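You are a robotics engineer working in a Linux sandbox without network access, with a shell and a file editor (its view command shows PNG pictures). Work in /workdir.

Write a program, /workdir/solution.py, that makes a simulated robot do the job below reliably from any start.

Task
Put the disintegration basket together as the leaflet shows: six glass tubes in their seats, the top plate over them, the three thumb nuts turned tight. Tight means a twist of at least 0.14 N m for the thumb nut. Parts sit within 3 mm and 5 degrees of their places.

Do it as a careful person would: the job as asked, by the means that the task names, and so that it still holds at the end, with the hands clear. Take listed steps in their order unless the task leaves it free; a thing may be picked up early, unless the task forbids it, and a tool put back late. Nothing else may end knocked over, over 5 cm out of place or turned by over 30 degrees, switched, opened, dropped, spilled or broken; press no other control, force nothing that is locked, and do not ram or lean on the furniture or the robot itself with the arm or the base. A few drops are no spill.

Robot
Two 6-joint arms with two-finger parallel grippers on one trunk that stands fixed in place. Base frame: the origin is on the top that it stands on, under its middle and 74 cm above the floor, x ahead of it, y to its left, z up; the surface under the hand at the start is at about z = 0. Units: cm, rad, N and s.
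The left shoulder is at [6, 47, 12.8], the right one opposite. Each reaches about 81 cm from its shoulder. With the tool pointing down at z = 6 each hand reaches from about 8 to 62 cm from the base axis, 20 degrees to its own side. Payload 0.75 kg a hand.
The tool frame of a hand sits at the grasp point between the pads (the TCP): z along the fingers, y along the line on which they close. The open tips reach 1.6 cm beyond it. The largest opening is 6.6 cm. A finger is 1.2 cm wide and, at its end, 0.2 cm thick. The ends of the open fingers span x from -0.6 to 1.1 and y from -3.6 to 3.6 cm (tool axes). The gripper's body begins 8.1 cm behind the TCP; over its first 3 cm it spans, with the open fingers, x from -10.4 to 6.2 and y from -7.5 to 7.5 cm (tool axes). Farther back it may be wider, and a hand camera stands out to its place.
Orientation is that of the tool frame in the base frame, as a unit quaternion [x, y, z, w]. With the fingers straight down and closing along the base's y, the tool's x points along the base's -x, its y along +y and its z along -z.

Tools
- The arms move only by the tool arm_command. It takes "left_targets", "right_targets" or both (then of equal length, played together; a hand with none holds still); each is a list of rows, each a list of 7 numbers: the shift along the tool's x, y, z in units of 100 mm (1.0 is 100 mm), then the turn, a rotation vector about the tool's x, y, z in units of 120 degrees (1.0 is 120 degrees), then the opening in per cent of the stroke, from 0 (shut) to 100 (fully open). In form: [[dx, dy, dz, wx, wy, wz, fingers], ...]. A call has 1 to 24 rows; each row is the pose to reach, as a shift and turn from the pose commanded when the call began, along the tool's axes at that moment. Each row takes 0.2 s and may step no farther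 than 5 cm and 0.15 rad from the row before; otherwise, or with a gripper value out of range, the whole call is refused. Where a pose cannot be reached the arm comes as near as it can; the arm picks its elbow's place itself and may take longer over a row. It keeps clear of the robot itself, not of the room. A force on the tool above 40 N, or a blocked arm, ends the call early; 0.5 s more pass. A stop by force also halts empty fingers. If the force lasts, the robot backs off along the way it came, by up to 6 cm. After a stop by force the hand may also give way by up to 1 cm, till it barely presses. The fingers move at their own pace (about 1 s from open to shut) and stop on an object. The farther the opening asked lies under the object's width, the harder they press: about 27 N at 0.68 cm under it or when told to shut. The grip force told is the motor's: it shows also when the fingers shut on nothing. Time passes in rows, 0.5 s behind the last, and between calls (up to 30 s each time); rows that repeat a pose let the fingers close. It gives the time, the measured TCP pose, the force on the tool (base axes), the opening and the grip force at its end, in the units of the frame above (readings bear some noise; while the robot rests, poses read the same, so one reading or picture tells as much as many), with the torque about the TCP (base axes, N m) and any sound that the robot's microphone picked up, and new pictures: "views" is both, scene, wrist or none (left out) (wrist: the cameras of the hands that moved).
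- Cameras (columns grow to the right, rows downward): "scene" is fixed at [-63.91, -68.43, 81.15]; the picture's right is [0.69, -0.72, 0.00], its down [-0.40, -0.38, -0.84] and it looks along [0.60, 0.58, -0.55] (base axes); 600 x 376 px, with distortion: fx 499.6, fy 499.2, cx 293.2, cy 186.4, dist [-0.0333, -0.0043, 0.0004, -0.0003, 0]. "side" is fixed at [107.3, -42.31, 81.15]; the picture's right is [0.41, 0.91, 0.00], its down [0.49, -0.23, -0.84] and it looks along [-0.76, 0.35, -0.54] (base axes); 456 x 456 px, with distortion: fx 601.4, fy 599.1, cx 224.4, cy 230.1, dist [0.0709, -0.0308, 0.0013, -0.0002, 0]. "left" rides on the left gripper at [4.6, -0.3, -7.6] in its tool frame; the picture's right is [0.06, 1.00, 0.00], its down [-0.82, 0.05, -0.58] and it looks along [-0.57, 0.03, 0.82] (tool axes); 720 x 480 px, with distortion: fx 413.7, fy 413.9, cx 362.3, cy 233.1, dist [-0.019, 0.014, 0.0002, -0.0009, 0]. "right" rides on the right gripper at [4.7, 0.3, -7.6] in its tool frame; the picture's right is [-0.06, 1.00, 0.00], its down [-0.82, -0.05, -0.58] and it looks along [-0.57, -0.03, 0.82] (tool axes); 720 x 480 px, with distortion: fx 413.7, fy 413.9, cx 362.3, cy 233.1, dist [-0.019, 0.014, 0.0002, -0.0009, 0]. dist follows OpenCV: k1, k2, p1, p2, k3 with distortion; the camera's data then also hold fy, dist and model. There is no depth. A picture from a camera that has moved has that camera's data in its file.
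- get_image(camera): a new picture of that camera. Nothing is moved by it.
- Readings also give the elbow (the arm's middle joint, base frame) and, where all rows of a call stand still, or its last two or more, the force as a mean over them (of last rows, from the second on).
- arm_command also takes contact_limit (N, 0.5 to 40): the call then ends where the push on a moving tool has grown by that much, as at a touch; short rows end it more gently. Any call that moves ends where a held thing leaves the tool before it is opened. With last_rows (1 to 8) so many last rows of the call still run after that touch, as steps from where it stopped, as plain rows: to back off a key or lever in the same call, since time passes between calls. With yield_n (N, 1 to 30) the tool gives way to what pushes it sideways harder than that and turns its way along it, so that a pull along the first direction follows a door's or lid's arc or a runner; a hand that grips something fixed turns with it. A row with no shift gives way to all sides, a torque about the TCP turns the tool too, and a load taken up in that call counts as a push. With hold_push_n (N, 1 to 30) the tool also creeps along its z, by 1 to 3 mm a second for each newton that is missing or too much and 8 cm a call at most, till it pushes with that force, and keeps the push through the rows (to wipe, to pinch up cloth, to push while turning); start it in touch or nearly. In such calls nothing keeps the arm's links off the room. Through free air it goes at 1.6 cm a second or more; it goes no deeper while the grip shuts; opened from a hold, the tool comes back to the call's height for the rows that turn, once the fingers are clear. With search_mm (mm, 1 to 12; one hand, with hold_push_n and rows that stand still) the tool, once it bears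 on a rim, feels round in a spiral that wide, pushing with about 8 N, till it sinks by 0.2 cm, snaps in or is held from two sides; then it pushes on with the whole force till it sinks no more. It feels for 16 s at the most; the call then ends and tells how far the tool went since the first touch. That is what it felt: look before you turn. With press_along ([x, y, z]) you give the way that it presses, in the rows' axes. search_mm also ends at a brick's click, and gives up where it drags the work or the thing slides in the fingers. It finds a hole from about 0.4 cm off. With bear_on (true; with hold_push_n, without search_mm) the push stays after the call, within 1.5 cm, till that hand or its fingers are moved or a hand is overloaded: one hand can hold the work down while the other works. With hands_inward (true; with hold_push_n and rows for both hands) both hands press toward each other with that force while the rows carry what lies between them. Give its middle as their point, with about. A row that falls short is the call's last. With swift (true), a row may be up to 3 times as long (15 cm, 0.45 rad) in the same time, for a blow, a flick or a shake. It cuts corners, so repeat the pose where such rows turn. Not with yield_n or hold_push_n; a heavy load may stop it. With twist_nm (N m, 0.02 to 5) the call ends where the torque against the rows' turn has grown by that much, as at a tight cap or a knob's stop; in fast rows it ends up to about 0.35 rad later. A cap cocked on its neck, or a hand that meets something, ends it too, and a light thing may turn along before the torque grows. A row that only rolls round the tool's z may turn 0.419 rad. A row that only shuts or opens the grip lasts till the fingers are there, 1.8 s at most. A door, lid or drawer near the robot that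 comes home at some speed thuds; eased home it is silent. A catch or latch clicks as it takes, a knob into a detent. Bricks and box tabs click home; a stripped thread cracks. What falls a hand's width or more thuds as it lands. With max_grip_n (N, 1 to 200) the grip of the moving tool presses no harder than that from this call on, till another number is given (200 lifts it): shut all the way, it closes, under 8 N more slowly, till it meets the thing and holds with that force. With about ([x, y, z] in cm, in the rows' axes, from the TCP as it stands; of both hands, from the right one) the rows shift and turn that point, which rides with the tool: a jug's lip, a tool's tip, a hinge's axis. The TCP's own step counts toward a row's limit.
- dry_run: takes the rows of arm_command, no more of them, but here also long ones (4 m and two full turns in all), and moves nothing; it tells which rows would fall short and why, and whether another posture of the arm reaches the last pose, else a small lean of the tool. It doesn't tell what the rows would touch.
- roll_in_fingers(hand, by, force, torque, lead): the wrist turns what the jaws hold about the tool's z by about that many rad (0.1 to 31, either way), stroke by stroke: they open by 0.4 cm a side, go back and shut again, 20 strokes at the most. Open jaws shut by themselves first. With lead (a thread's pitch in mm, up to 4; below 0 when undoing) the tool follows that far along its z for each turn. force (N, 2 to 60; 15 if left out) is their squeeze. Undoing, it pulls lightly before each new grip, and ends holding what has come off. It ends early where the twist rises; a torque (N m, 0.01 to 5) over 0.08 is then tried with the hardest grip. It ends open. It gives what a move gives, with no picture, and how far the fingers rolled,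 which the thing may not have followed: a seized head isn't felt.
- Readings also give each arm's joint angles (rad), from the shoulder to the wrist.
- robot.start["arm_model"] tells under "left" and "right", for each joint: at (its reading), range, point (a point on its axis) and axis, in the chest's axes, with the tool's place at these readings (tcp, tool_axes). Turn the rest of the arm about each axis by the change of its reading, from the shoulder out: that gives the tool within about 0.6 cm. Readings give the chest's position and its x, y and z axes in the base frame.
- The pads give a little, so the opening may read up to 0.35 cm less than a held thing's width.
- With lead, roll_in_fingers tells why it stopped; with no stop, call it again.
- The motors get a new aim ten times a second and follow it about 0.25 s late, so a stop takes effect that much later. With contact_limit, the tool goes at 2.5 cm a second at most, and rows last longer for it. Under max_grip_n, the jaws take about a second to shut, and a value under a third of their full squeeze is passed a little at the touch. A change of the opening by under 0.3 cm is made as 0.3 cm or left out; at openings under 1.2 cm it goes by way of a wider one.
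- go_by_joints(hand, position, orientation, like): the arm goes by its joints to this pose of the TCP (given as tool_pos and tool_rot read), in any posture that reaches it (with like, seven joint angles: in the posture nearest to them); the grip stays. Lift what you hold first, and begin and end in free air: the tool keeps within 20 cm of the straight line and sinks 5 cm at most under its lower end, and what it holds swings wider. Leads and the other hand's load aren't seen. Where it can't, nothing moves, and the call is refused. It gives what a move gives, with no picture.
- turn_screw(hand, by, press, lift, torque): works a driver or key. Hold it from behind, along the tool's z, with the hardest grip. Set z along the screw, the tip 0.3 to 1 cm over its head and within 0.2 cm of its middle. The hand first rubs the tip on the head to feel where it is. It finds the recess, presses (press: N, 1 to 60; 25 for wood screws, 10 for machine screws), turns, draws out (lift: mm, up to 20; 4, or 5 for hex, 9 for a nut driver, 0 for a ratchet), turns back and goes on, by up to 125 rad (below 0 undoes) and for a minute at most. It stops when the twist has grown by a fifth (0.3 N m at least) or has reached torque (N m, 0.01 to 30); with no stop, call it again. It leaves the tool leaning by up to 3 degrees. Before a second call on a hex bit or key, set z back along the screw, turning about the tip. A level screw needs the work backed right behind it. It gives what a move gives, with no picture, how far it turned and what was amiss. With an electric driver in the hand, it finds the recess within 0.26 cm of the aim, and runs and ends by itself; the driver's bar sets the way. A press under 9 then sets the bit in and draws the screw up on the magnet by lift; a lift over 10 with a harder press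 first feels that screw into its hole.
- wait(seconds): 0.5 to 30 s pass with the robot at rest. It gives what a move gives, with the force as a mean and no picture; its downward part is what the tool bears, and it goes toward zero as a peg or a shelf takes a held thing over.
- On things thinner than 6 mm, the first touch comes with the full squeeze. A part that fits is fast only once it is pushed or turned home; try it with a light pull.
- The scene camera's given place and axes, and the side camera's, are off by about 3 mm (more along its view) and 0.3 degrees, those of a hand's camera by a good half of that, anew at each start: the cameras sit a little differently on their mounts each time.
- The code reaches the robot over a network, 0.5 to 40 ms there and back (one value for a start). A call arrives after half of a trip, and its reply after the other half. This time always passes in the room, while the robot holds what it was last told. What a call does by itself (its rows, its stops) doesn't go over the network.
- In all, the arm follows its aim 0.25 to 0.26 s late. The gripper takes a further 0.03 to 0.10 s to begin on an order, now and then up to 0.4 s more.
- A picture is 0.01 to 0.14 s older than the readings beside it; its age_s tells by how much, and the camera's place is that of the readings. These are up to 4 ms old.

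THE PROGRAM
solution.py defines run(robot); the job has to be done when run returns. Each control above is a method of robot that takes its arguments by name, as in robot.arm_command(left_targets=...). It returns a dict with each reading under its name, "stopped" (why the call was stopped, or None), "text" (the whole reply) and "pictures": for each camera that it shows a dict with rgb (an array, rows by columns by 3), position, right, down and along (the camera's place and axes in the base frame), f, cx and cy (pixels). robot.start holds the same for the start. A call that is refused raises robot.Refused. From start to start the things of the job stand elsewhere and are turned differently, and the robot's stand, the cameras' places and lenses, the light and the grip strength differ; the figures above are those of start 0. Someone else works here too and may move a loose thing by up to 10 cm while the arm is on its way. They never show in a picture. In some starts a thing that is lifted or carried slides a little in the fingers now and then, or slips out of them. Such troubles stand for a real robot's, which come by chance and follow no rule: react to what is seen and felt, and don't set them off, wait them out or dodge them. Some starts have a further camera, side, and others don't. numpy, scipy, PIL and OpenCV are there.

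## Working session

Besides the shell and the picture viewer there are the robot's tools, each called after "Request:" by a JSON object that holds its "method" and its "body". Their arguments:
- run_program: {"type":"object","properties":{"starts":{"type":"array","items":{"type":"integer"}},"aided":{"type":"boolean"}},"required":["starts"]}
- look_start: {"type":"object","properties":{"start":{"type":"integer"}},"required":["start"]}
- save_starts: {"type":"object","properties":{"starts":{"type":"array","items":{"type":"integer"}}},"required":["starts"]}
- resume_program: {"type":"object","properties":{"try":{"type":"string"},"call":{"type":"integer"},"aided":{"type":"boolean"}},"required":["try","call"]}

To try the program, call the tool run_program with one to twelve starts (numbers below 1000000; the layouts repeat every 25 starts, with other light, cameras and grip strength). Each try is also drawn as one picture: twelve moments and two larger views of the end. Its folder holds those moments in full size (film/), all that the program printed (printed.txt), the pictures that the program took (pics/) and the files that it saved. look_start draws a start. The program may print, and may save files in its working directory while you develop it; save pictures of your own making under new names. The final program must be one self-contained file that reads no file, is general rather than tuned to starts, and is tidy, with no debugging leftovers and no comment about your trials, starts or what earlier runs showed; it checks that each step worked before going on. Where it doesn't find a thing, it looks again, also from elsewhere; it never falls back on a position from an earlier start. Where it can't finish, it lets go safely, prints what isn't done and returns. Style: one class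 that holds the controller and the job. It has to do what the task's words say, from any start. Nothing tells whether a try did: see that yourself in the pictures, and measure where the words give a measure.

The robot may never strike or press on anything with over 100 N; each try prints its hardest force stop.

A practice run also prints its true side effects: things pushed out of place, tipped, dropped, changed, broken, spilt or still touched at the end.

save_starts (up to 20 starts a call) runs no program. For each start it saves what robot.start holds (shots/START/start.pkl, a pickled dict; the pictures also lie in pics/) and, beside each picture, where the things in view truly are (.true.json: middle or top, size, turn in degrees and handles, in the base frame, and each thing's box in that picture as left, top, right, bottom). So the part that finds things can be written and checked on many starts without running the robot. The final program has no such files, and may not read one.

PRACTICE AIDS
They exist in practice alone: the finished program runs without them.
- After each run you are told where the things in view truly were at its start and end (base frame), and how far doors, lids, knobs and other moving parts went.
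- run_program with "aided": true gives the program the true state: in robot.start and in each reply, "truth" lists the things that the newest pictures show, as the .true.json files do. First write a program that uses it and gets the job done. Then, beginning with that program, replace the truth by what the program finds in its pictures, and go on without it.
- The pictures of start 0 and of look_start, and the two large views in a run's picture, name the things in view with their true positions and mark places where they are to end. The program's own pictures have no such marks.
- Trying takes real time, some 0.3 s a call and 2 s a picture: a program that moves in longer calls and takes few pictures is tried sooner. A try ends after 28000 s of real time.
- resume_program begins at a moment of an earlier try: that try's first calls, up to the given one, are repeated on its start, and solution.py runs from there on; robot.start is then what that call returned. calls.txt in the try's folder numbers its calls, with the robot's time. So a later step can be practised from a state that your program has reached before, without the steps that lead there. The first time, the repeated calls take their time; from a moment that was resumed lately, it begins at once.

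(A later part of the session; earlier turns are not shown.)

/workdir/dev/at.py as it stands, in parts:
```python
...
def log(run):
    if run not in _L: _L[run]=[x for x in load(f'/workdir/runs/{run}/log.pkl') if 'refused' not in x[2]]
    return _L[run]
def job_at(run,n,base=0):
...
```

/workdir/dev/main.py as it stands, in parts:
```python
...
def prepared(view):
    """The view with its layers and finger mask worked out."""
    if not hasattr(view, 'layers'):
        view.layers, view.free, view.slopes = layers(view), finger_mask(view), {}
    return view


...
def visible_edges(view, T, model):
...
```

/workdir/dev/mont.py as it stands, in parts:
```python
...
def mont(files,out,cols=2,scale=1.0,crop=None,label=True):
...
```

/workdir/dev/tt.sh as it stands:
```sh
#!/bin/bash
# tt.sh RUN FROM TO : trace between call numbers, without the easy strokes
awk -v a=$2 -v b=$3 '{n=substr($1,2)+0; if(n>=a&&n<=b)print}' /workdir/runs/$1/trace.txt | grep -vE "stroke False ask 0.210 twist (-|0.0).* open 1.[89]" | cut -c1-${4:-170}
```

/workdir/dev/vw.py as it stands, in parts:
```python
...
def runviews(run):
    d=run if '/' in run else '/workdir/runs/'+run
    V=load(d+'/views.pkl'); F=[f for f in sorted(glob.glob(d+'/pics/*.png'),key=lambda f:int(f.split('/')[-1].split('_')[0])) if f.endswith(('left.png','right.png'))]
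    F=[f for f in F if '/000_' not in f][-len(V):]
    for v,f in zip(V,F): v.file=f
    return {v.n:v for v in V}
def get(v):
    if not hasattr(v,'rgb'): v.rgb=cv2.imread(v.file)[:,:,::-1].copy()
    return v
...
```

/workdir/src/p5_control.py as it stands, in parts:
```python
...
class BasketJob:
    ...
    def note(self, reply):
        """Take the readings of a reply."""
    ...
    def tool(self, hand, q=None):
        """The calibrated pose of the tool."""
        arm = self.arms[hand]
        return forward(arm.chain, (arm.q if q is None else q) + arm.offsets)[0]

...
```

Request:
{"method": "run_program", "body": {"starts": [0,5,8,10,13,14], "aided": true}}

```text
start 0: the program ran to its end; ended at 1560 s after 1114 calls; force stops 0; side effects: none; picture: runs/040_start0/film.png
truly, at the start (base frame, cm): basket frame middle [18.9, 6.1, 4.6], turned 51.0 degrees; basket tube middle [10.4, 35.1, 3.9], turned -117.0 degrees; basket tube middle [17.6, 31.0, 4.7], turned 21.0 degrees; basket tube middle [19.8, 24.6, 4.7], turned -4.0 degrees; basket tube middle [23.9, 25.4, 4.7], turned -173.0 degrees; basket tube middle [16.6, 14.1, 1.8], turned 180.0 degrees; basket tube middle [14.8, 23.9, 4.7], turned 28.0 degrees; basket top plate middle [24.5, -13.9, 3.2], turned 163.0 degrees; thumb nut middle [8.4, -31.9, 0.6], turned 158.0 degrees; thumb nut middle [22.5, -31.0, 1.0], turned 174.0 degrees; thumb nut middle [15.5, -21.3, 1.4], turned -13.0 degrees; basket leaflet middle [49.1, -0.2, 13.3], turned -101.0 degrees; top plate holder middle [20.0, -20.5, 0.4], turned -90.0 degrees; basket tube holder middle [20.0, 28.5, 1.0], turned -90.0 degrees
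truly, at the end (base frame, cm): basket frame middle [17.8, 1.2, 4.6], turned 69.0 degrees; basket tube middle [19.7, -1.0, 4.3], turned -173.0 degrees; basket tube middle [16.0, 3.4, 4.3], turned -57.0 degrees; basket tube middle [15.0, 0.8, 4.3], turned 77.0 degrees; basket tube middle [18.8, 3.9, 4.3], turned 131.0 degrees; basket tube middle [16.8, -1.5, 4.3], turned 164.0 degrees; basket tube middle [20.7, 1.7, 4.3], turned 17.0 degrees; basket top plate middle [17.8, 1.2, 9.8], turned -171.0 degrees; thumb nut middle [18.4, -2.7, 8.8], turned 122.0 degrees; thumb nut middle [14.1, 2.6, 8.8], turned 132.0 degrees; thumb nut middle [20.9, 3.7, 8.8], turned 76.0 degrees; basket tube holder middle [20.0, 28.5, 1.0], turned -90.0 degrees; top plate holder middle [20.0, -20.5, 0.4], turned -90.0 degrees
Looking again: there is no clear way for the arm
The basket is put together.
END (6, True, {0, 1, 2}, {0, 1, 2}) troubles 1 calls 1114 sim 1560 real 2453 cpu 66

start 5: the program ran to its end; ended at 1507 s after 1069 calls; force stops 0; side effects: none; picture: runs/040_start5/film.png
truly, at the start (base frame, cm): basket frame middle [23.4, 9.4, 4.6], turned 9.0 degrees; basket tube middle [8.7, 34.3, 3.9], turned 3.0 degrees; basket tube middle [23.2, 38.6, 3.9], turned 110.0 degrees; basket tube middle [20.2, 26.7, 4.7], turned -80.0 degrees; basket tube middle [22.8, 31.7, 4.7], turned -134.0 degrees; basket tube middle [21.7, 18.4, 3.9], turned -9.0 degrees; basket tube middle [8.4, 28.3, 1.2], turned -86.0 degrees; basket top plate middle [22.6, -11.8, 3.2], turned -94.0 degrees; thumb nut middle [10.7, -34.4, 0.6], turned 105.0 degrees; thumb nut middle [13.2, -19.0, 1.4], turned 102.0 degrees; thumb nut middle [21.2, -23.7, 1.4], turned -97.0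 degrees; basket leaflet middle [45.0, 7.5, 13.3], turned -99.0 degrees; top plate holder middle [17.7, -19.8, 0.4], turned -97.0 degrees; basket tube holder middle [20.0, 28.5, 1.0], turned -90.0 degrees; label tape roll middle [64.0, 54.0, 1.0], turned -90.0 degrees
truly, at the end (base frame, cm): basket frame middle [16.9, 4.6, 4.6], turned -18.0 degrees; basket tube middle [16.3, 7.5, 4.3], turned -78.0 degrees; basket tube middle [14.1, 5.5, 4.3], turned 28.0 degrees; basket tube middle [19.6, 3.8, 4.3], turned -81.0 degrees; basket tube middle [17.5, 1.8, 4.3], turned 113.0 degrees; basket tube middle [14.8, 2.7, 4.3], turned -151.0 degrees; basket tube middle [19.0, 6.6, 4.3], turned 175.0 degrees; basket top plate middle [16.9, 4.6, 9.8], turned -138.0 degrees; thumb nut middle [18.1, 8.4, 8.8], turned -123.0 degrees; thumb nut middle [19.5, 1.7, 8.8], turned 100.0 degrees; thumb nut middle [13.0, 3.8, 8.8], turned 165.0 degrees; basket tube holder middle [20.0, 28.5, 1.0], turned -90.0 degrees; top plate holder middle [17.7, -19.8, 0.4], turned -97.0 degrees; basket leaflet middle [45.0, 7.5, 13.3], turned -99.0 degrees
Looking again: a nut does not come tight
The basket is put together.
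END (6, True, {0, 1, 2}, {0, 1, 2}) troubles 1 calls 1069 sim 1507 real 2153 cpu 72

start 8: the program ran to its end; ended at 1631 s after 1162 calls; force stops 0; side effects: none; picture: runs/040_start8/film.png
truly, at the start (base frame, cm): basket frame middle [14.7, 4.3, 4.6], turned -130.0 degrees; basket tube middle [8.6, 27.5, 1.2], turned -88.0 degrees; basket tube middle [19.2, 26.1, 4.7], turned -57.0 degrees; basket tube middle [15.6, 18.0, 4.7], turned -36.0 degrees; basket tube middle [25.3, 34.3, 3.9], turned -87.0 degrees; basket tube middle [23.6, 23.5, 4.7], turned -90.0 degrees; basket tube middle [23.7, 10.1, 1.3], turned 178.0 degrees; basket top plate middle [22.3, -17.7, 3.2], turned -63.0 degrees; thumb nut middle [17.1, -39.4, 0.6], turned -4.0 degrees; thumb nut middle [19.6, -27.5, 1.4], turned -65.0 degrees; thumb nut middle [21.2, -32.3, 1.4], turned 160.0 degrees; basket leaflet middle [47.4, 5.5, 13.3], turned -108.0 degrees; basket tube holder middle [20.0, 23.5, 1.0], turned -90.0 degrees; top plate holder middle [20.6, -24.2, 0.4], turned -100.0 degrees
truly, at the end (base frame, cm): basket frame middle [14.6, 5.1, 4.6], turned -146.0 degrees; basket tube middle [14.4, 8.0, 4.3], turned 83.0 degrees; basket tube middle [14.8, 2.2, 4.3], turned -161.0 degrees; basket tube middle [12.2, 3.5, 4.3], turned -152.0 degrees; basket tube middle [12.0, 6.4, 4.3], turned -153.0 degrees; basket tube middle [17.0, 6.7, 4.3], turned -24.0 degrees; basket tube middle [17.2, 3.9, 4.3], turned 136.0 degrees; basket top plate middle [14.6, 5.1, 9.9], turned -26.0 degrees; thumb nut middle [16.3, 8.7, 8.8], turned 138.0 degrees; thumb nut middle [10.7, 4.8, 8.8], turned -157.0 degrees; thumb nut middle [16.8, 1.8, 8.8], turned -124.0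 degrees; top plate holder middle [20.6, -24.2, 0.4], turned -100.0 degrees; basket tube holder middle [19.8, 23.7, 1.0], turned -89.0 degrees; basket leaflet middle [47.4, 5.5, 13.3], turned -108.0 degrees
Looking again: stopped in row 7 (right hand): the held thing left the tool; the commanded pose is now the measured one
Looking again: the fingers missed the nut
The basket is put together.
END (6, True, {0, 1, 2}, {0, 1, 2}) troubles 2 calls 1162 sim 1631 real 2653 cpu 64

start 10: the program ran to its end; ended at 1434 s after 1032 calls; force stops 0; side effects: none; picture: runs/040_start10/film.png
truly, at the start (base frame, cm): basket frame middle [24.9, -6.5, 4.6], turned -12.0 degrees; basket tube middle [8.1, 31.9, 3.9], turned -178.0 degrees; basket tube middle [15.7, 8.1, 3.9], turned 142.0 degrees; basket tube middle [28.9, 32.1, 1.3], turned -9.0 degrees; basket tube middle [23.6, 25.1, 4.7], turned -93.0 degrees; basket tube middle [21.9, 17.3, 4.7], turned -85.0 degrees; basket tube middle [25.2, 8.3, 3.9], turned -36.0 degrees; basket top plate middle [24.5, -19.4, 3.1], turned -103.0 degrees; thumb nut middle [18.4, -37.7, 1.0], turned -154.0 degrees; thumb nut middle [18.7, -41.2, 0.6], turned -6.0 degrees; thumb nut middle [35.3, -36.0, 0.6], turned -137.0 degrees; basket leaflet middle [44.0, -10.9, 13.3], turned -95.0 degrees; basket tube holder middle [19.7, 19.5, 1.0], turned -93.0 degrees; top plate holder middle [19.4, -25.7, 0.4], turned -68.0 degrees
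truly, at the end (base frame, cm): basket frame middle [18.8, 2.9, 4.6], turned 97.0 degrees; basket tube middle [21.4, 1.8, 4.3], turned -67.0 degrees; basket tube middle [19.1, 0.0, 4.3], turned -70.0 degrees; basket tube middle [16.1, 4.0, 4.3], turned -35.0 degrees; basket tube middle [21.0, 4.6, 4.3], turned 67.0 degrees; basket tube middle [16.4, 1.1, 4.3], turned 9.0 degrees; basket tube middle [18.4, 5.7, 4.3], turned 154.0 degrees; basket top plate middle [18.8, 2.9, 9.9], turned -23.0 degrees; thumb nut middle [18.4, -37.7, 1.0], turned -153.0 degrees; thumb nut middle [20.3, 6.5, 8.8], turned 107.0 degrees; thumb nut middle [21.1, -0.3, 8.8], turned -111.0 degrees; top plate holder middle [19.4, -25.7, 0.4], turned -68.0 degrees; basket tube holder middle [19.7, 19.5, 1.0], turned -93.0 degrees; basket leaflet middle [44.0, -10.9, 13.3], turned -95.0 degrees
Looking again: there is no room for the hand
Looking again: the nut does not go into its place
Looking again: there is no room for the hand
Looking again: there is no room for the hand
END (6, True, {0, 1}, {0, 1}) troubles 5 calls 1032 sim 1434 real 1974 cpu 70

start 13: the program ran to its end; ended at 1340 s after 966 calls; force stops 0; side effects: none; picture: runs/040_start13/film.png
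truly, at the start (base frame, cm): basket frame middle [19.7, -2.7, 4.6], turned -165.0 degrees; basket tube middle [3.2, 31.0, 3.9], turned -141.0 degrees; basket tube middle [10.7, 12.5, 3.9], turned 58.0 degrees; basket tube middle [18.6, 17.8, 4.7], turned 126.0 degrees; basket tube middle [18.6, 29.3, 4.7], turned -90.0 degrees; basket tube middle [20.6, 34.4, 3.9], turned -120.0 degrees; basket tube middle [21.3, 13.3, 3.9], turned -164.0 degrees; basket top plate middle [10.9, -18.8, 3.2], turned 177.0 degrees; thumb nut middle [8.2, -33.8, 1.4], turned -69.0 degrees; thumb nut middle [17.8, -35.2, 1.4], turned 57.0 degrees; thumb nut middle [14.4, -26.8, 1.4], turned -134.0 degrees; basket leaflet middle [41.6, -3.2, 13.3], turned -96.0 degrees; basket tube holder middle [15.0, 23.5, 1.0], turned -90.0 degrees; top plate holder middle [14.0, -26.4, 0.4], turned -89.0 degrees
truly, at the end (base frame, cm): basket frame middle [15.9, 3.0, 4.6], turned 135.0 degrees; basket tube middle [18.7, 3.7, 4.3], turned -115.0 degrees; basket tube middle [18.0, 0.9, 4.3], turned 111.0 degrees; basket tube middle [16.6, 5.8, 4.3], turned 51.0 degrees; basket tube middle [13.1, 2.2, 4.3], turned -110.0 degrees; basket tube middle [13.9, 5.0, 4.3], turned 104.0 degrees; basket tube middle [15.2, 0.2, 4.3], turned -134.0 degrees; basket top plate middle [15.9, 3.0, 9.9], turned 135.0 degrees; thumb nut middle [19.7, 2.0, 8.8], turned -43.0 degrees; thumb nut middle [14.9, 6.8, 8.8], turned -62.0 degrees; thumb nut middle [13.1, 0.2, 8.8], turned 124.0 degrees; top plate holder middle [14.0, -26.4, 0.4], turned -89.0 degrees; basket tube holder middle [15.0, 23.6, 1.0], turned -90.0 degrees; basket leaflet middle [41.6, -3.2, 13.3], turned -96.0 degrees
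The basket is put together.
END (6, True, {0, 1, 2}, {0, 1, 2}) troubles 0 calls 966 sim 1340 real 2143 cpu 47

start 14: the program ran to its end; ended at 986 s after 700 calls; force stops 1, the hardest at 43 N; side effects: db tube1 is still touched; db base is still touched; picture: runs/040_start14/film.png
truly, at the start (base frame, cm): basket frame middle [20.9, 5.5, 4.6], turned -111.0 degrees; basket tube middle [7.5, 34.1, 3.9], turned 92.0 degrees; basket tube middle [18.2, 14.3, 1.2], turned 178.0 degrees; basket tube middle [20.0, 34.1, 4.7], turned 167.0 degrees; basket tube middle [24.7, 17.9, 3.9], turned -134.0 degrees; basket tube middle [23.6, 28.5, 4.7], turned -90.0 degrees; basket tube middle [20.8, 39.3, 3.9], turned -87.0 degrees; basket top plate middle [21.6, -10.4, 3.2], turned -56.0 degrees; thumb nut middle [16.6, -31.5, 0.6], turned -98.0 degrees; thumb nut middle [19.6, -29.6, 0.6], turned -46.0 degrees; thumb nut middle [24.7, -26.7, 1.4], turned 110.0 degrees; basket leaflet middle [46.2, 9.8, 13.3], turned -79.0 degrees; top plate holder middle [21.7, -18.0, 0.4], turned -102.0 degrees; basket tube holder middle [20.0, 28.5, 1.0], turned -90.0 degrees
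truly, at the end (base frame, cm): basket frame middle [20.7, -0.1, 4.6], turned -97.0 degrees; basket tube middle [20.8, 0.1, 2.4], turned -63.0 degrees; basket tube middle [15.1, -1.4, 4.0], turned -106.0 degrees; basket tube middle [18.4, 1.7, 4.3], turned -78.0 degrees; basket tube middle [23.0, -1.8, 4.3], turned -41.0 degrees; basket tube middle [20.4, -3.0, 4.3], turned -62.0 degrees; basket tube middle [22.2, 1.1, 4.8], turned -59.0 degrees; basket top plate middle [21.6, -10.4, 3.2], turned -56.0 degrees; thumb nut middle [16.6, -31.5, 0.6], turned -98.0 degrees; thumb nut middle [19.6, -29.6, 0.6], turned -46.0 degrees; thumb nut middle [24.7, -26.7, 1.4], turned 110.0 degrees; top plate holder middle [21.7, -18.0, 0.4], turned -102.0 degrees; basket tube holder middle [20.0, 28.5, 1.0], turned -90.0 degrees; basket leaflet middle [46.2, 9.8, 13.3], turned -79.0 degrees
Looking again: stopped in row 3 (left hand): the force on the tool passed its limit at 43 N (the readings are from after the stop); the commanded pose is now the measured one
Looking again: the tube is not where it was
Looking again: there is no free spot on the table
Looking again: a tube does not stand in its seat
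END (3, False, set(), set()) troubles 5 calls 700 sim 986 real 1078 cpu 117
```

```bash
cd /workdir
for s in 0 5 8 10 14; do echo "== $s"; grep -n TROUBLE runs/040_start$s/trace.txt | cut -c1-260; done; n=$(grep TROUBLE runs/040_start14/trace.txt | head -1 | sed 's/\[\([0-9]*\).*/\1/'); dev/tt.sh 040_start14 $((n-70)) $((n+60)) 200
```

```text
== 0
184:[610 816s] TROUBLE there is no clear way for the arm ['tighten:2026', 'park:1382', 'travel:1369']
== 5
162:[520 676s] TROUBLE a nut does not come tight ['tighten:2022', 'screw:2067']
== 8
193:[640 867s] TROUBLE stopped in row 7 (right hand): the held thing left the tool; the commanded pose is now the measured one ['next_nut:1932', 'put_nut_on:1941', 'mate:1768', 'travel:1370', 'follow:1150', 'send:1168', 'command:1183']
249:[899 1253s] TROUBLE the fingers missed the nut ['next_nut:1933', 'turn_upright:1743', 'take:1672']
== 10
130:[356 451s] TROUBLE there is no room for the hand ['next_nut:1932', 'put_nut_on:1941', 'mate:1766', 'best:1638']
210:[649 848s] TROUBLE the nut does not go into its place ['next_nut:1932', 'put_nut_on:1941', 'mate:1781']
269:[918 1264s] TROUBLE there is no room for the hand ['next_nut:1933', 'turn_upright:1742', 'best:1638']
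275:[975 1349s] TROUBLE there is no room for the hand ['next_nut:1933', 'turn_upright:1742', 'best:1638']
281:[1032 1434s] TROUBLE there is no room for the hand ['next_nut:1933', 'turn_upright:1742', 'best:1638']
== 14
89:[272 357s] TROUBLE stopped in row 3 (left hand): the force on the tool passed its limit at 43 N (the readings are from after the stop); the commanded pose is now the measured one ['next_tube:1890', 'insert_tube:1853', 'mate:1772', 'settle:1213', 'move:1204'
100:[332 466s] TROUBLE the tube is not where it was ['next_tube:1885', 'stand_tube:1872', 'turn_upright:1743', 'take:1668', 'reach_for:1654', 'relocate:1590']
113:[399 564s] TROUBLE there is no free spot on the table ['next_tube:1885', 'stand_tube:1872', 'turn_upright:1744', 'set_down:1727']
177:[597 844s] TROUBLE a tube does not stand in its seat ['next_tube:1890', 'insert_tube:1860']
206:[700 986s] TROUBLE the basket is not where it was ['next_tube:1890', 'insert_tube:1853', 'mate:1776', 'seen_in_place:1762', 'measure:1759', 'relocate:1590']
[208 275s]   grip left 0.00 -> 2.34 [ 6.16 20.29  7.76]
[210 277s]   held tube [0.3  0.01 7.81] [ 0.  0. -1.] 0.83 err [ 0.42  0.06 -0.09] t180
[210 277s]  mate
[212 283s]   held tube [0.41 0.01 7.9 ] [-0.  0. -1.] 0.68 err [0.51 0.03 0.24] t180
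[212 283s]   see basket [18.04  1.44 -0.03] d [-0.11  0.01 -0.01  0.04] 0.90/163 err [ 0.62  0.04 -0.05] t0
[216 288s]   held tube [ 0.34 -0.01  8.09] [-0.  0. -1.] 0.67 err [ 0.59  0.16 -0.01] t180
[216 288s]   see basket [18.03  1.53 -0.04] d [-0.07 -0.01  0.09 -0.01] 0.81/134 err [ 0.62  0.12 -0.06] t0
[220 292s]   SUNK 0.68/0.78 calls 4 off [-0.03  0.03] F [ 0.  -1.2  4.5]
[221 292s]   held tube [ 0.31 -0.01  8.12] [ 0.  0. -1.] 0.69 err [0.66 0.26 0.04] t179
[221 292s]   see basket [18.03  1.61 -0.03] d [0.55 0.01 0.08 0.  ] 0.83/121 err [ 0.63  0.19 -0.06] t0
[223 294s]   grip left 3.04 -> 3.03 [20.8   2.4   8.55]
[225 296s]   see basket [18.02  1.59 -0.02] d [ 0.43 -0.02 -0.02  0.02] 0.88/215 err [ 0.59  0.19 -0.04] t0
[225 296s] STEP 6 [0, 4, 5] False set() set() cpu 22
[225 296s]  take tube z [ 0. -0. -1.] o 3.9 c -1.7
[227 300s]   see tube [20.42 34.2   0.8 ] d [0.   0.06 0.13 0.  ] 0.97/112 err [ 0.41  0.1  -0.02] t0
[233 306s]   grip left 0.00 -> 2.34 [20.67 34.72  8.63]
[235 308s]   held tube [ 0.68 -0.06  7.75] [-0.    0.01 -1.  ] 0.96 err [0.31 0.11 0.06] t1
[235 308s]  mate
[237 312s]   held tube [ 0.63 -0.08  7.77] [ 0.    0.01 -1.  ] 0.94 err [0.58 0.08 0.01] t0
[237 312s]   see basket [17.99  1.52 -0.05] d [-0.12 -0.03 -0.06 -0.04] 0.84/171 err [ 0.56  0.13 -0.08] t0
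[241 317s]   held tube [ 0.64 -0.05  7.77] [ 0.    0.01 -1.  ] 0.99 err [ 0.58  0.15 -0.06] t0
[241 317s]   see basket [18.01  1.59 -0.09] d [ 0.75  0.02  0.07 -0.03] 0.85/98 err [ 0.59  0.18 -0.11] t0
[247 323s]   SUNK 0.69/0.78 calls 6 off [-0.08  0.09] F [ 0.5 -2.1  7.6]
[248 323s]   held tube [ 0.61 -0.06  7.77] [ 0.    0.01 -1.  ] 0.95 err [0.62 0.11 0.  ] t1
[248 323s]   see basket [17.97  1.74 -0.07] d [-0.79 -0.04  0.15  0.02] 0.89/91 err [ 0.66  0.12 -0.1 ] t0
[250 325s]   grip left 3.04 -> 3.03 [16.64  4.11  8.2 ]
[252 327s]   see basket [17.93  1.72 -0.14] d [-0.17 -0.04 -0.02 -0.07] 0.81/186 err [ 0.62  0.1  -0.17] t0
[252 327s] STEP 7 [0, 2, 4, 5] False set() set() cpu 23
[252 327s]  take tube z [-0.06  0.24 -0.97] o 3.9 c -1.8
[254 332s]   see tube [ 7.79 34.08 -0.05] d [-0.   -0.06  0.01 -0.05] 0.99/80 err [ 0.3  -0.02 -0.07] t0
[260 338s]   grip left 0.00 -> 2.34 [ 7.89 33.54  7.66]
[262 340s]   held tube [-2.06  0.04  7.49] [ 0.33 -0.01 -0.94] 0.98 err [ 0.36 -0.3  -0.17] t1
[262 340s]  mate
[265 348s]   held tube [-2.09 -0.01  7.51] [ 0.33  0.   -0.94] 0.98 err [ 0.62  0.45 -0.2 ] t5
[265 348s]   see basket [17.9   1.67 -0.04] d [ 0.39 -0.04 -0.05  0.11] 0.77/171 err [ 0.59  0.05 -0.06] t0
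[272 357s] TROUBLE stopped in row 3 (left hand): the force on the tool passed its limit at 43 N (the readings are from after the stop); the commanded pose is now the measured one ['next_tube:1890', 'i
[272 357s]  recover
[274 359s]   grip left 2.87 -> 2.91 [13.51  1.52  9.39]
[277 367s] survey
[325 439s]   see basket [17.73 -0.72 -0.03] d [ 0.13  0.06  0.04 -0.06] 0.69/343 err [ 0.52  0.17 -0.06] t0
[326 443s]   found 8 [('b', 17.7, -0.7, 4.5, 1.0), ('p', 22.1, -10.4, 3.1, 1.0), ('t', 21.1, 39.3, 3.9, 1.0), ('t', 12.2, 2.8, 1.7, 0.12), ('n', 16.2, -31.6, 0.6, 0.3799999952316284), ('n', 24.6, -26.
[326 443s] STEP 8 [4, 5] False set() set() cpu 45
[326 443s]  stand_tube tube
[330 454s]   see tube [15.54  0.65  1.07] d [ 0.96  0.22  0.11 -0.15] 0.55/62 err [ 0.49  0.06 -0.45] t103
[330 454s]  take tube z [-0.17 -0.23 -0.96] o 3.9 c -2.1
[332 466s]   relocate FAILED tube [15.45  0.58  0.65]
[332 466s] TROUBLE the tube is not where it was ['next_tube:1885', 'stand_tube:1872', 'turn_upright:1743', 'take:1668', 'reach_for:1654', 'relocate:1590']
[332 466s]  recover
```

```bash
cd /workdir/dev; cat > d33.py <<'E'
from at import *
import sys
run=sys.argv[1]; a,b=int(sys.argv[2]),int(sys.argv[3]); h=sys.argv[4]
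j=job_at(run,a); L=log(run)
for n in range(a,b+1):
    name,k,r=L[n][:3]
    if h+'_tool_pos' not in r: print(n,name); continue
    j.note(r); T=j.tool(h)
    print(n,name,len(k.get(h+'_targets',[])),T[:3,3],'z',T[:3,2],'x',T[:3,0],'q',j.arms[h].q,'F',j.arms[h].force,'o',r[h+'_opening'],(r.get('stopped') or '')[:40], 'REACH' if 'reach' in r['text'] else '')
E
python3 d33.py 040_start14 261 275 left; python3 vw.py 040_start14 262 265 ; ls ../runs/040_start14/film | head -20
```

```text
261 arm_command 8 [ 7.86 33.65 10.84] z [-0.07  0.22 -0.97] x [-0.25  0.94  0.23] q [ 1.41 -0.51  2.48  0.01  1.42  0.03] F [-0.7 -1.5 -7.6] o 2.34  
262 get_image
263 arm_command 24 [13.72  6.94 19.15] z [-0.02 -0.23 -0.97] x [-0.48 -0.85  0.21] q [1.36 0.03 1.68 0.05 1.23 2.35] F [-3.2  9.3 -3.6] o 2.34  
264 arm_command 5 [15.18  1.69 18.69] z [ 0.   -0.32 -0.95] x [-0.01 -0.95  0.32] q [1.35 0.15 1.56 0.06 1.13 2.83] F [-1.6  7.3 -1.6] o 2.34  
265 get_image
266 arm_command 3 [15.    1.46 17.49] z [-0.   -0.33 -0.94] x [-0.01 -0.94  0.33] q [1.36 0.16 1.59 0.07 1.08 2.83] F [-0.3 -0.9  2.5] o 2.34  
267 arm_command 2 [15.1   1.71 17.49] z [-0.   -0.32 -0.95] x [-0.   -0.95  0.32] q [1.35 0.15 1.59 0.06 1.1  2.83] F [ 1.2 -7.9 -4.2] o 2.34  
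268 arm_command 2 [14.98  1.59 17.66] z [ 0.   -0.33 -0.94] x [-0.01 -0.94  0.33] q [1.36 0.15 1.59 0.06 1.09 2.83] F [  2.9 -10.9   0.4] o 2.34  
269 arm_command 10 [15.81  0.62 11.95] z [ 0.02 -0.4  -0.92] x [ 0.   -0.92  0.4 ] q [1.34 0.2  1.74 0.09 0.82 2.8 ] F [ 1.3  0.2 25.7] o 2.34  
270 arm_command 4 [15.67  0.68 11.89] z [ 0.02 -0.39 -0.92] x [-0.   -0.92  0.39] q [1.35 0.2  1.74 0.08 0.82 2.8 ] F [ 0.6  3.4 30.6] o 2.34  
271 arm_command 4 [15.48  1.01 10.8 ] z [ 0.01 -0.37 -0.93] x [-0.01 -0.93  0.37] q [1.35 0.21 1.75 0.08 0.83 2.8 ] F [ 4.2 -3.9 33. ] o 2.31  
272 arm_command 3 [14.74  1.32  9.64] z [-0.01 -0.34 -0.94] x [-0.   -0.94  0.34] q [1.36 0.23 1.76 0.09 0.83 2.8 ] F [-2.   0.6  0.5] o 2.07 stopped in row 3 (left hand): the force  
273 arm_command 1 [14.36  1.41  9.6 ] z [-0.01 -0.33 -0.94] x [-0.01 -0.94  0.33] q [1.37 0.23 1.76 0.09 0.84 2.8 ] F [-0.4 -0.7 17.2] o 2.07  
274 arm_command 3 [13.51  1.52  9.39] z [-0.02 -0.32 -0.95] x [-0.02 -0.95  0.32] q [1.38 0.23 1.77 0.1  0.85 2.8 ] F [-2.7 -1.4 15.7] o 2.91  
275 arm_command 6 [13.22  4.04 10.45] z [-0.04 -0.24 -0.97] x [-0.03 -0.97  0.24] q [1.38 0.18 1.78 0.08 0.97 2.8 ] F [ 0.2 -3.  -6.6] o 2.88  
00_0s.png
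01_39s.png
02_73s.png
03_120s.png
04_174s.png
05_245s.png
06_304s.png
07_429s.png
08_592s.png
09_739s.png
10_867s.png
11_986s.png
```

View /workdir/v/a.png

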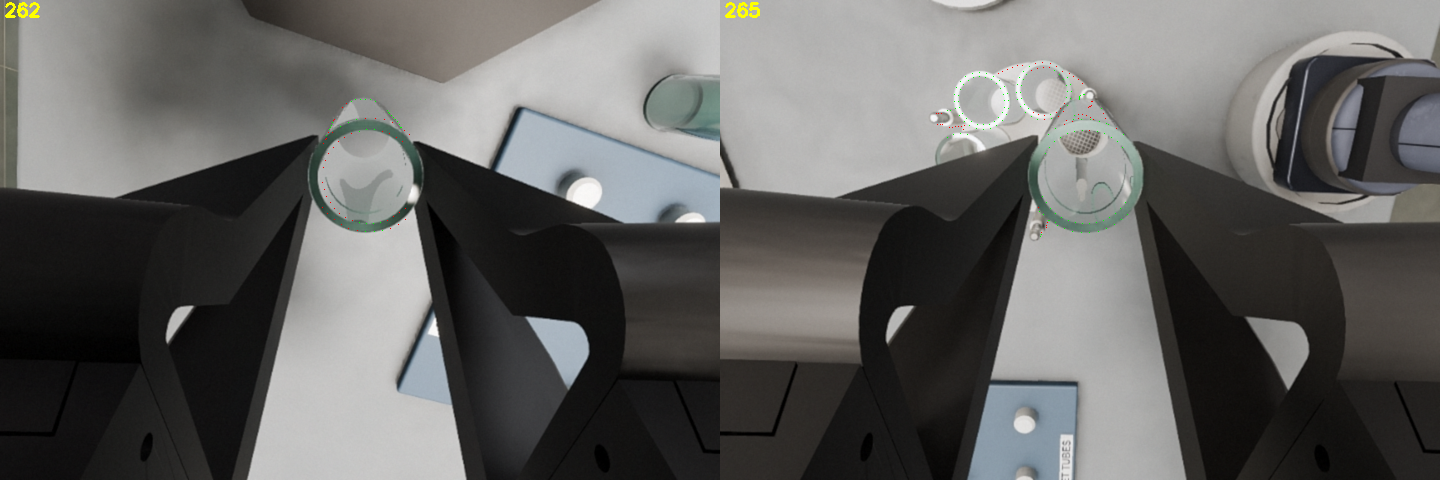

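```bash
cd /workdir/dev; cat > d34.py <<'E'
from vw import *
V=runviews('040_start14'); ims=[]
for n in (262,265):
    v=get(V[n]); nxt=V[min(k for k in V if k>n)]
    L0=V[262].load; L1=V[265].load
    print(n,L0.held[:3,3],L0.held[:3,2],L1.held[:3,3],L1.held[:3,2])
    for L in (None,L0,L1):
        k=3; x0,y0=290,80
        im=cv2.resize(v.rgb[y0:y0+160,x0:x0+150,::-1],None,fx=k,fy=k,interpolation=cv2.INTER_CUBIC)
        if L:
            M,E,px,nn=visible_edges(prepared(v),v.tool@L.held,tube_edges)
            for p in px: cv2.circle(im,tuple(((p-(x0,y0)+.5)*k).astype(int)),1,(0,0,255),-1)
        ims.append(im)
mont.mont(ims,'/workdir/v/a.png',3,1.0)
E
python3 d34.py
```

```text
262 [-1.33  0.09  7.59] [ 0.24  0.   -0.97] [-2.06  0.04  7.49] [ 0.33 -0.01 -0.94]
265 [-1.33  0.09  7.59] [ 0.24  0.   -0.97] [-2.06  0.04  7.49] [ 0.33 -0.01 -0.94]
```

View /workdir/v/a.png

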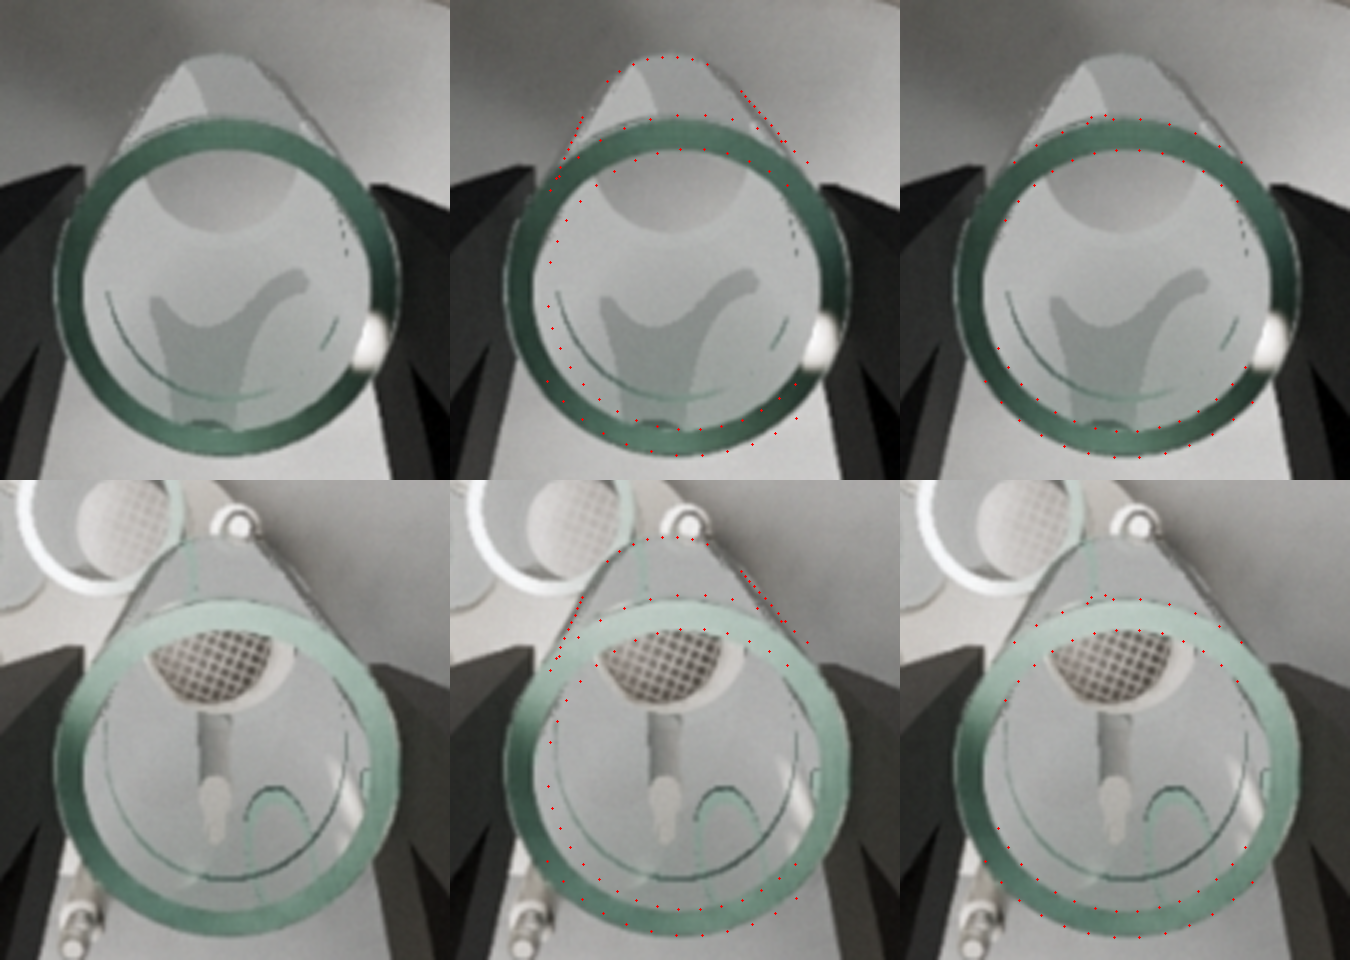

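```bash
cd /workdir; dev/tt.sh 040_start0 590 625 150; echo; dev/tt.sh 040_start5 395 525 170 | grep -v "grip right 2.80"; echo; dev/tt.sh 040_start8 625 700 150; dev/tt.sh 040_start8 880 990 170
```

```text
[593 799s]   grip right 2.80 -> 2.82 [21.1  -2.64 10.47]
[593 799s]   stroke stopped ask 0.200 angle 0.9 twist -0.090 open 1.81 stopped in row 5 (right hand): the torque grew by the amount asked; th
[594 799s]   nut height 0.08 yaw 98 (([21.3, -2.7, 8.8], 151.0, 0), [([18.9, 0.5, 4.6], 97.0)])
[606 812s]   grip right 2.80 -> 2.77 [21.02 -2.4  10.32]
[606 812s]   stroke stopped ask 0.200 angle 0.9 twist -0.110 open 1.88 stopped in row 4 (right hand): the torque grew by the amount asked; th
[607 812s]   nut height 0.08 yaw 92 (([20.5, -2.2, 8.8], 146.0, 0), [([18.4, 1.1, 4.6], 92.0)])
[609 814s]   grip left 1.79 -> 1.84 [21.73  5.19  9.85]
[610 816s] TROUBLE there is no clear way for the arm ['tighten:2026', 'park:1382', 'travel:1369']
[610 816s]  recover
[612 819s]   grip right 3.99 -> 3.98 [18.78 -0.27 11.05]
[616 830s] survey

[402 500s]   see basket [18.36  1.43  0.04] d [-0.06  0.06 -0.07 -0.06] 0.91/279 err [ 0.16 -0.07  0.02] t0
[405 507s]   nut height 0.50 yaw 113 (([21.4, -0.9, 9.3], -15.0, 0), [([18.2, 1.5, 4.6], 113.0)])
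[409 510s]   nut height 0.50 yaw 113 (([21.4, -0.9, 9.3], -15.0, 0), [([18.2, 1.5, 4.6], 113.0)])
[427 533s]   grip left 0.73 -> 0.69 [18.72  5.83  9.85]
[428 533s]   nut height 0.49 yaw 107 (([21.7, -1.6, 9.3], -20.0, 0), [([18.8, 1.1, 4.6], 107.0)])
[438 548s]   nut height 0.44 yaw 109 (([21.8, -1.5, 9.2], 65.0, 0), [([18.8, 1.1, 4.6], 109.0)])
[446 562s]   nut height 0.40 yaw 109 (([21.7, -1.6, 9.2], 151.0, 0), [([18.8, 1.0, 4.6], 109.0)])
[455 577s]   nut height 0.29 yaw 109 (([21.9, -1.7, 9.1], -125.0, 0), [([18.9, 0.9, 4.6], 109.0)])
[464 591s]   nut height 0.26 yaw 109 (([21.9, -1.7, 9.0], -38.0, 0), [([18.9, 0.9, 4.6], 109.0)])
[472 605s]   nut height 0.21 yaw 109 (([21.8, -1.7, 9.0], 52.0, 0), [([18.9, 0.9, 4.6], 109.0)])
[482 620s]   nut height 0.13 yaw 111 (([22.0, -1.6, 8.9], 140.0, 0), [([18.9, 0.9, 4.6], 111.0)])
[494 636s]   nut height 0.13 yaw 109 (([22.0, -1.7, 8.9], -14.0, 0), [([18.9, 0.9, 4.6], 110.0)])
[502 648s]   nut height 0.07 yaw 109 (([21.9, -1.7, 8.9], -168.0, 0), [([18.9, 0.9, 4.6], 109.0)])
[511 661s]   nut height 0.02 yaw 109 (([21.8, -1.7, 8.8], 39.0, 0), [([18.9, 0.9, 4.6], 108.0)])
[519 676s]   stroke hard ask 0.200 angle 0.9 twist 0.170 open 1.86 
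[520 676s]   nut height 0.02 yaw 129 (([21.6, -1.6, 8.8], -111.0, 0), [([21.9, 2.3, 4.6], 55.0)])
[520 676s] TROUBLE a nut does not come tight ['tighten:2022', 'screw:2067']
[520 676s]  recover
[522 678s]   grip left 1.47 -> 1.45 [18.76  5.76 10.03]
[525 682s]   grip right 3.68 -> 3.68 [22.03 -1.7  10.32]

[626 849s] STEP 14 [0, 1, 2, 3, 4, 5] True {0} {0} cpu 37
[629 856s]  take nut z [ 0.  0. -1.] o 3.4 c -3.7
[631 857s]   see nut [ 21.3  -32.34   1.  ] d [ 0.    0.03  0.04 -0.02] 1.00/52 err [ 0.1  -0.04  0.2 ] t0
[637 862s]   grip right 0.00 -> 1.84 [ 21.32 -32.11   2.86]
[639 865s]   held nut [ 0.14 -0.    2.1 ] [ 0.01  0.   -1.  ] 0.97 err [ 0.14  0.03 -0.06] t1
[639 865s]  mate
[640 867s] TROUBLE stopped in row 7 (right hand): the held thing left the tool; the commanded pose is now the measured one ['next_nut:1932', 'put_nut_
[640 867s]  recover
[642 869s]   grip right 0.80 -> 0.81 [ 22.63 -27.19  13.65]
[645 873s] survey
[693 935s]   see basket [15.87  3.02 -0.02] d [ 0.06 -0.04 -0.01 -0.05] 0.88/277 err [ 0.07  0.02 -0.05] t0
[694 938s]   found 8 [('b', 15.9, 3.0, 4.6, 1.0), ('n', 23.6, -45.1, 0.6, 0.44), ('n', 24.8, -20.5, 1.4, 0.37)]
[694 938s] STEP 15 [0, 1, 2, 3, 4, 5] True {0} {0} cpu 42
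[696 941s]  take nut z [-0.  0. -1.] o 3.4 c -1.5
[698 943s]   see nut [ 24.23 -45.37  -0.01] d [ 0.    0.01  0.   -0.01] 1.00/52 err [ 0.13  0.03 -0.01] t0
[882 1225s]   see basket [15.12  4.27 -0.02] d [-0.02 -0.04  0.02 -0.05] 0.94/252 err [ 0.02  0.07 -0.05] t0
[883 1228s] STEP 17 [0, 1, 2, 3, 4, 5] True {0, 2} {0, 2} cpu 50
[889 1240s]  take nut z [ 0.04 -0.54 -0.84] o 3.4 c -1.8
[891 1246s]   see nut [ 25.27 -20.88   1.74] d [-0.    0.01  0.18 -0.04] 0.83/54 err [ 0.12  0.22 -0.06] t90
[899 1253s]   grip right 0.00 -> 0.0 [ 25.15 -18.71   2.82]
[899 1253s] TROUBLE the fingers missed the nut ['next_nut:1933', 'turn_upright:1743', 'take:1672']
[899 1253s]  recover
[901 1255s]   grip right 0.80 -> 0.81 [ 25.15 -18.73   2.84]
[903 1261s] survey
[951 1321s]   see basket [15.11  4.26 -0.03] d [-0.04 -0.04  0.05 -0.03] 0.95/252 err [ 0.01  0.06 -0.05] t0
[952 1324s]   found 8 [('b', 15.1, 4.3, 4.5, 1.0), ('n', 23.8, -21.5, 1.4, 0.44)]
[952 1324s] STEP 18 [0, 1, 2, 3, 4, 5] True {0, 2} {0, 2} cpu 56
[954 1328s]  take nut z [-0.  0. -1.] o 3.4 c -2.5
[956 1329s]   see nut [ 24.22 -21.46   0.86] d [ 0.    0.03  0.04 -0.  ] 1.00/52 err [0.12 0.04 0.06] t0
[967 1339s]   grip right 0.00 -> 1.84 [ 24.33 -21.18   2.94]
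[969 1341s]   held nut [0.52 0.   2.05] [-0.01  0.   -1.  ] 0.79 err [0.15 0.04 0.12] t0
[969 1341s]  mate
[971 1346s]   held nut [0.51 0.01 2.05] [-0.01 -0.   -1.  ] 0.87 err [ 0.09 -0.06  0.15] t0
[971 1346s]   see basket [15.23  4.18 -0.06] d [-0.08  0.12 -0.08 -0.03] 0.86/125 err [ 0.13 -0.02 -0.08] t0
[976 1350s]   held nut [0.52 0.01 2.06] [-0.02 -0.   -1.  ] 0.90 err [ 0.14 -0.08  0.13] t1
[976 1350s]   see basket [15.27  4.19  0.05] d [0.22 0.04 0.01 0.1 ] 0.79/108 err [ 0.17 -0.01  0.02] t0
[984 1357s]   SUNK 0.39/0.55 calls 8 off [-0.18 -0.02] F [ -1.7 -15.5   2. ]
[985 1357s]   held nut [0.53 0.   2.06] [-0.02 -0.   -1.  ] 0.95 err [ 0.08 -0.04  0.09] t0
[985 1357s]   see basket [15.21  4.15  0.01] d [-0.29 -0.06 -0.04 -0.03] 0.86/100 err [ 0.21 -0.05 -0.01] t0
[987 1360s]   grip right 2.54 -> 2.53 [11.62  4.09 10.87]
[989 1362s]   see basket [15.22  4.17  0.03] d [-0.22  0.    0.02  0.01] 0.86/176 err [ 0.22 -0.03  0.  ] t0
[989 1362s] STEP 19 [0, 1, 2, 3, 4, 5] True {0, 1, 2} {0, 2} cpu 57
[989 1362s]  tighten
[989 1362s]  shift_basket
```

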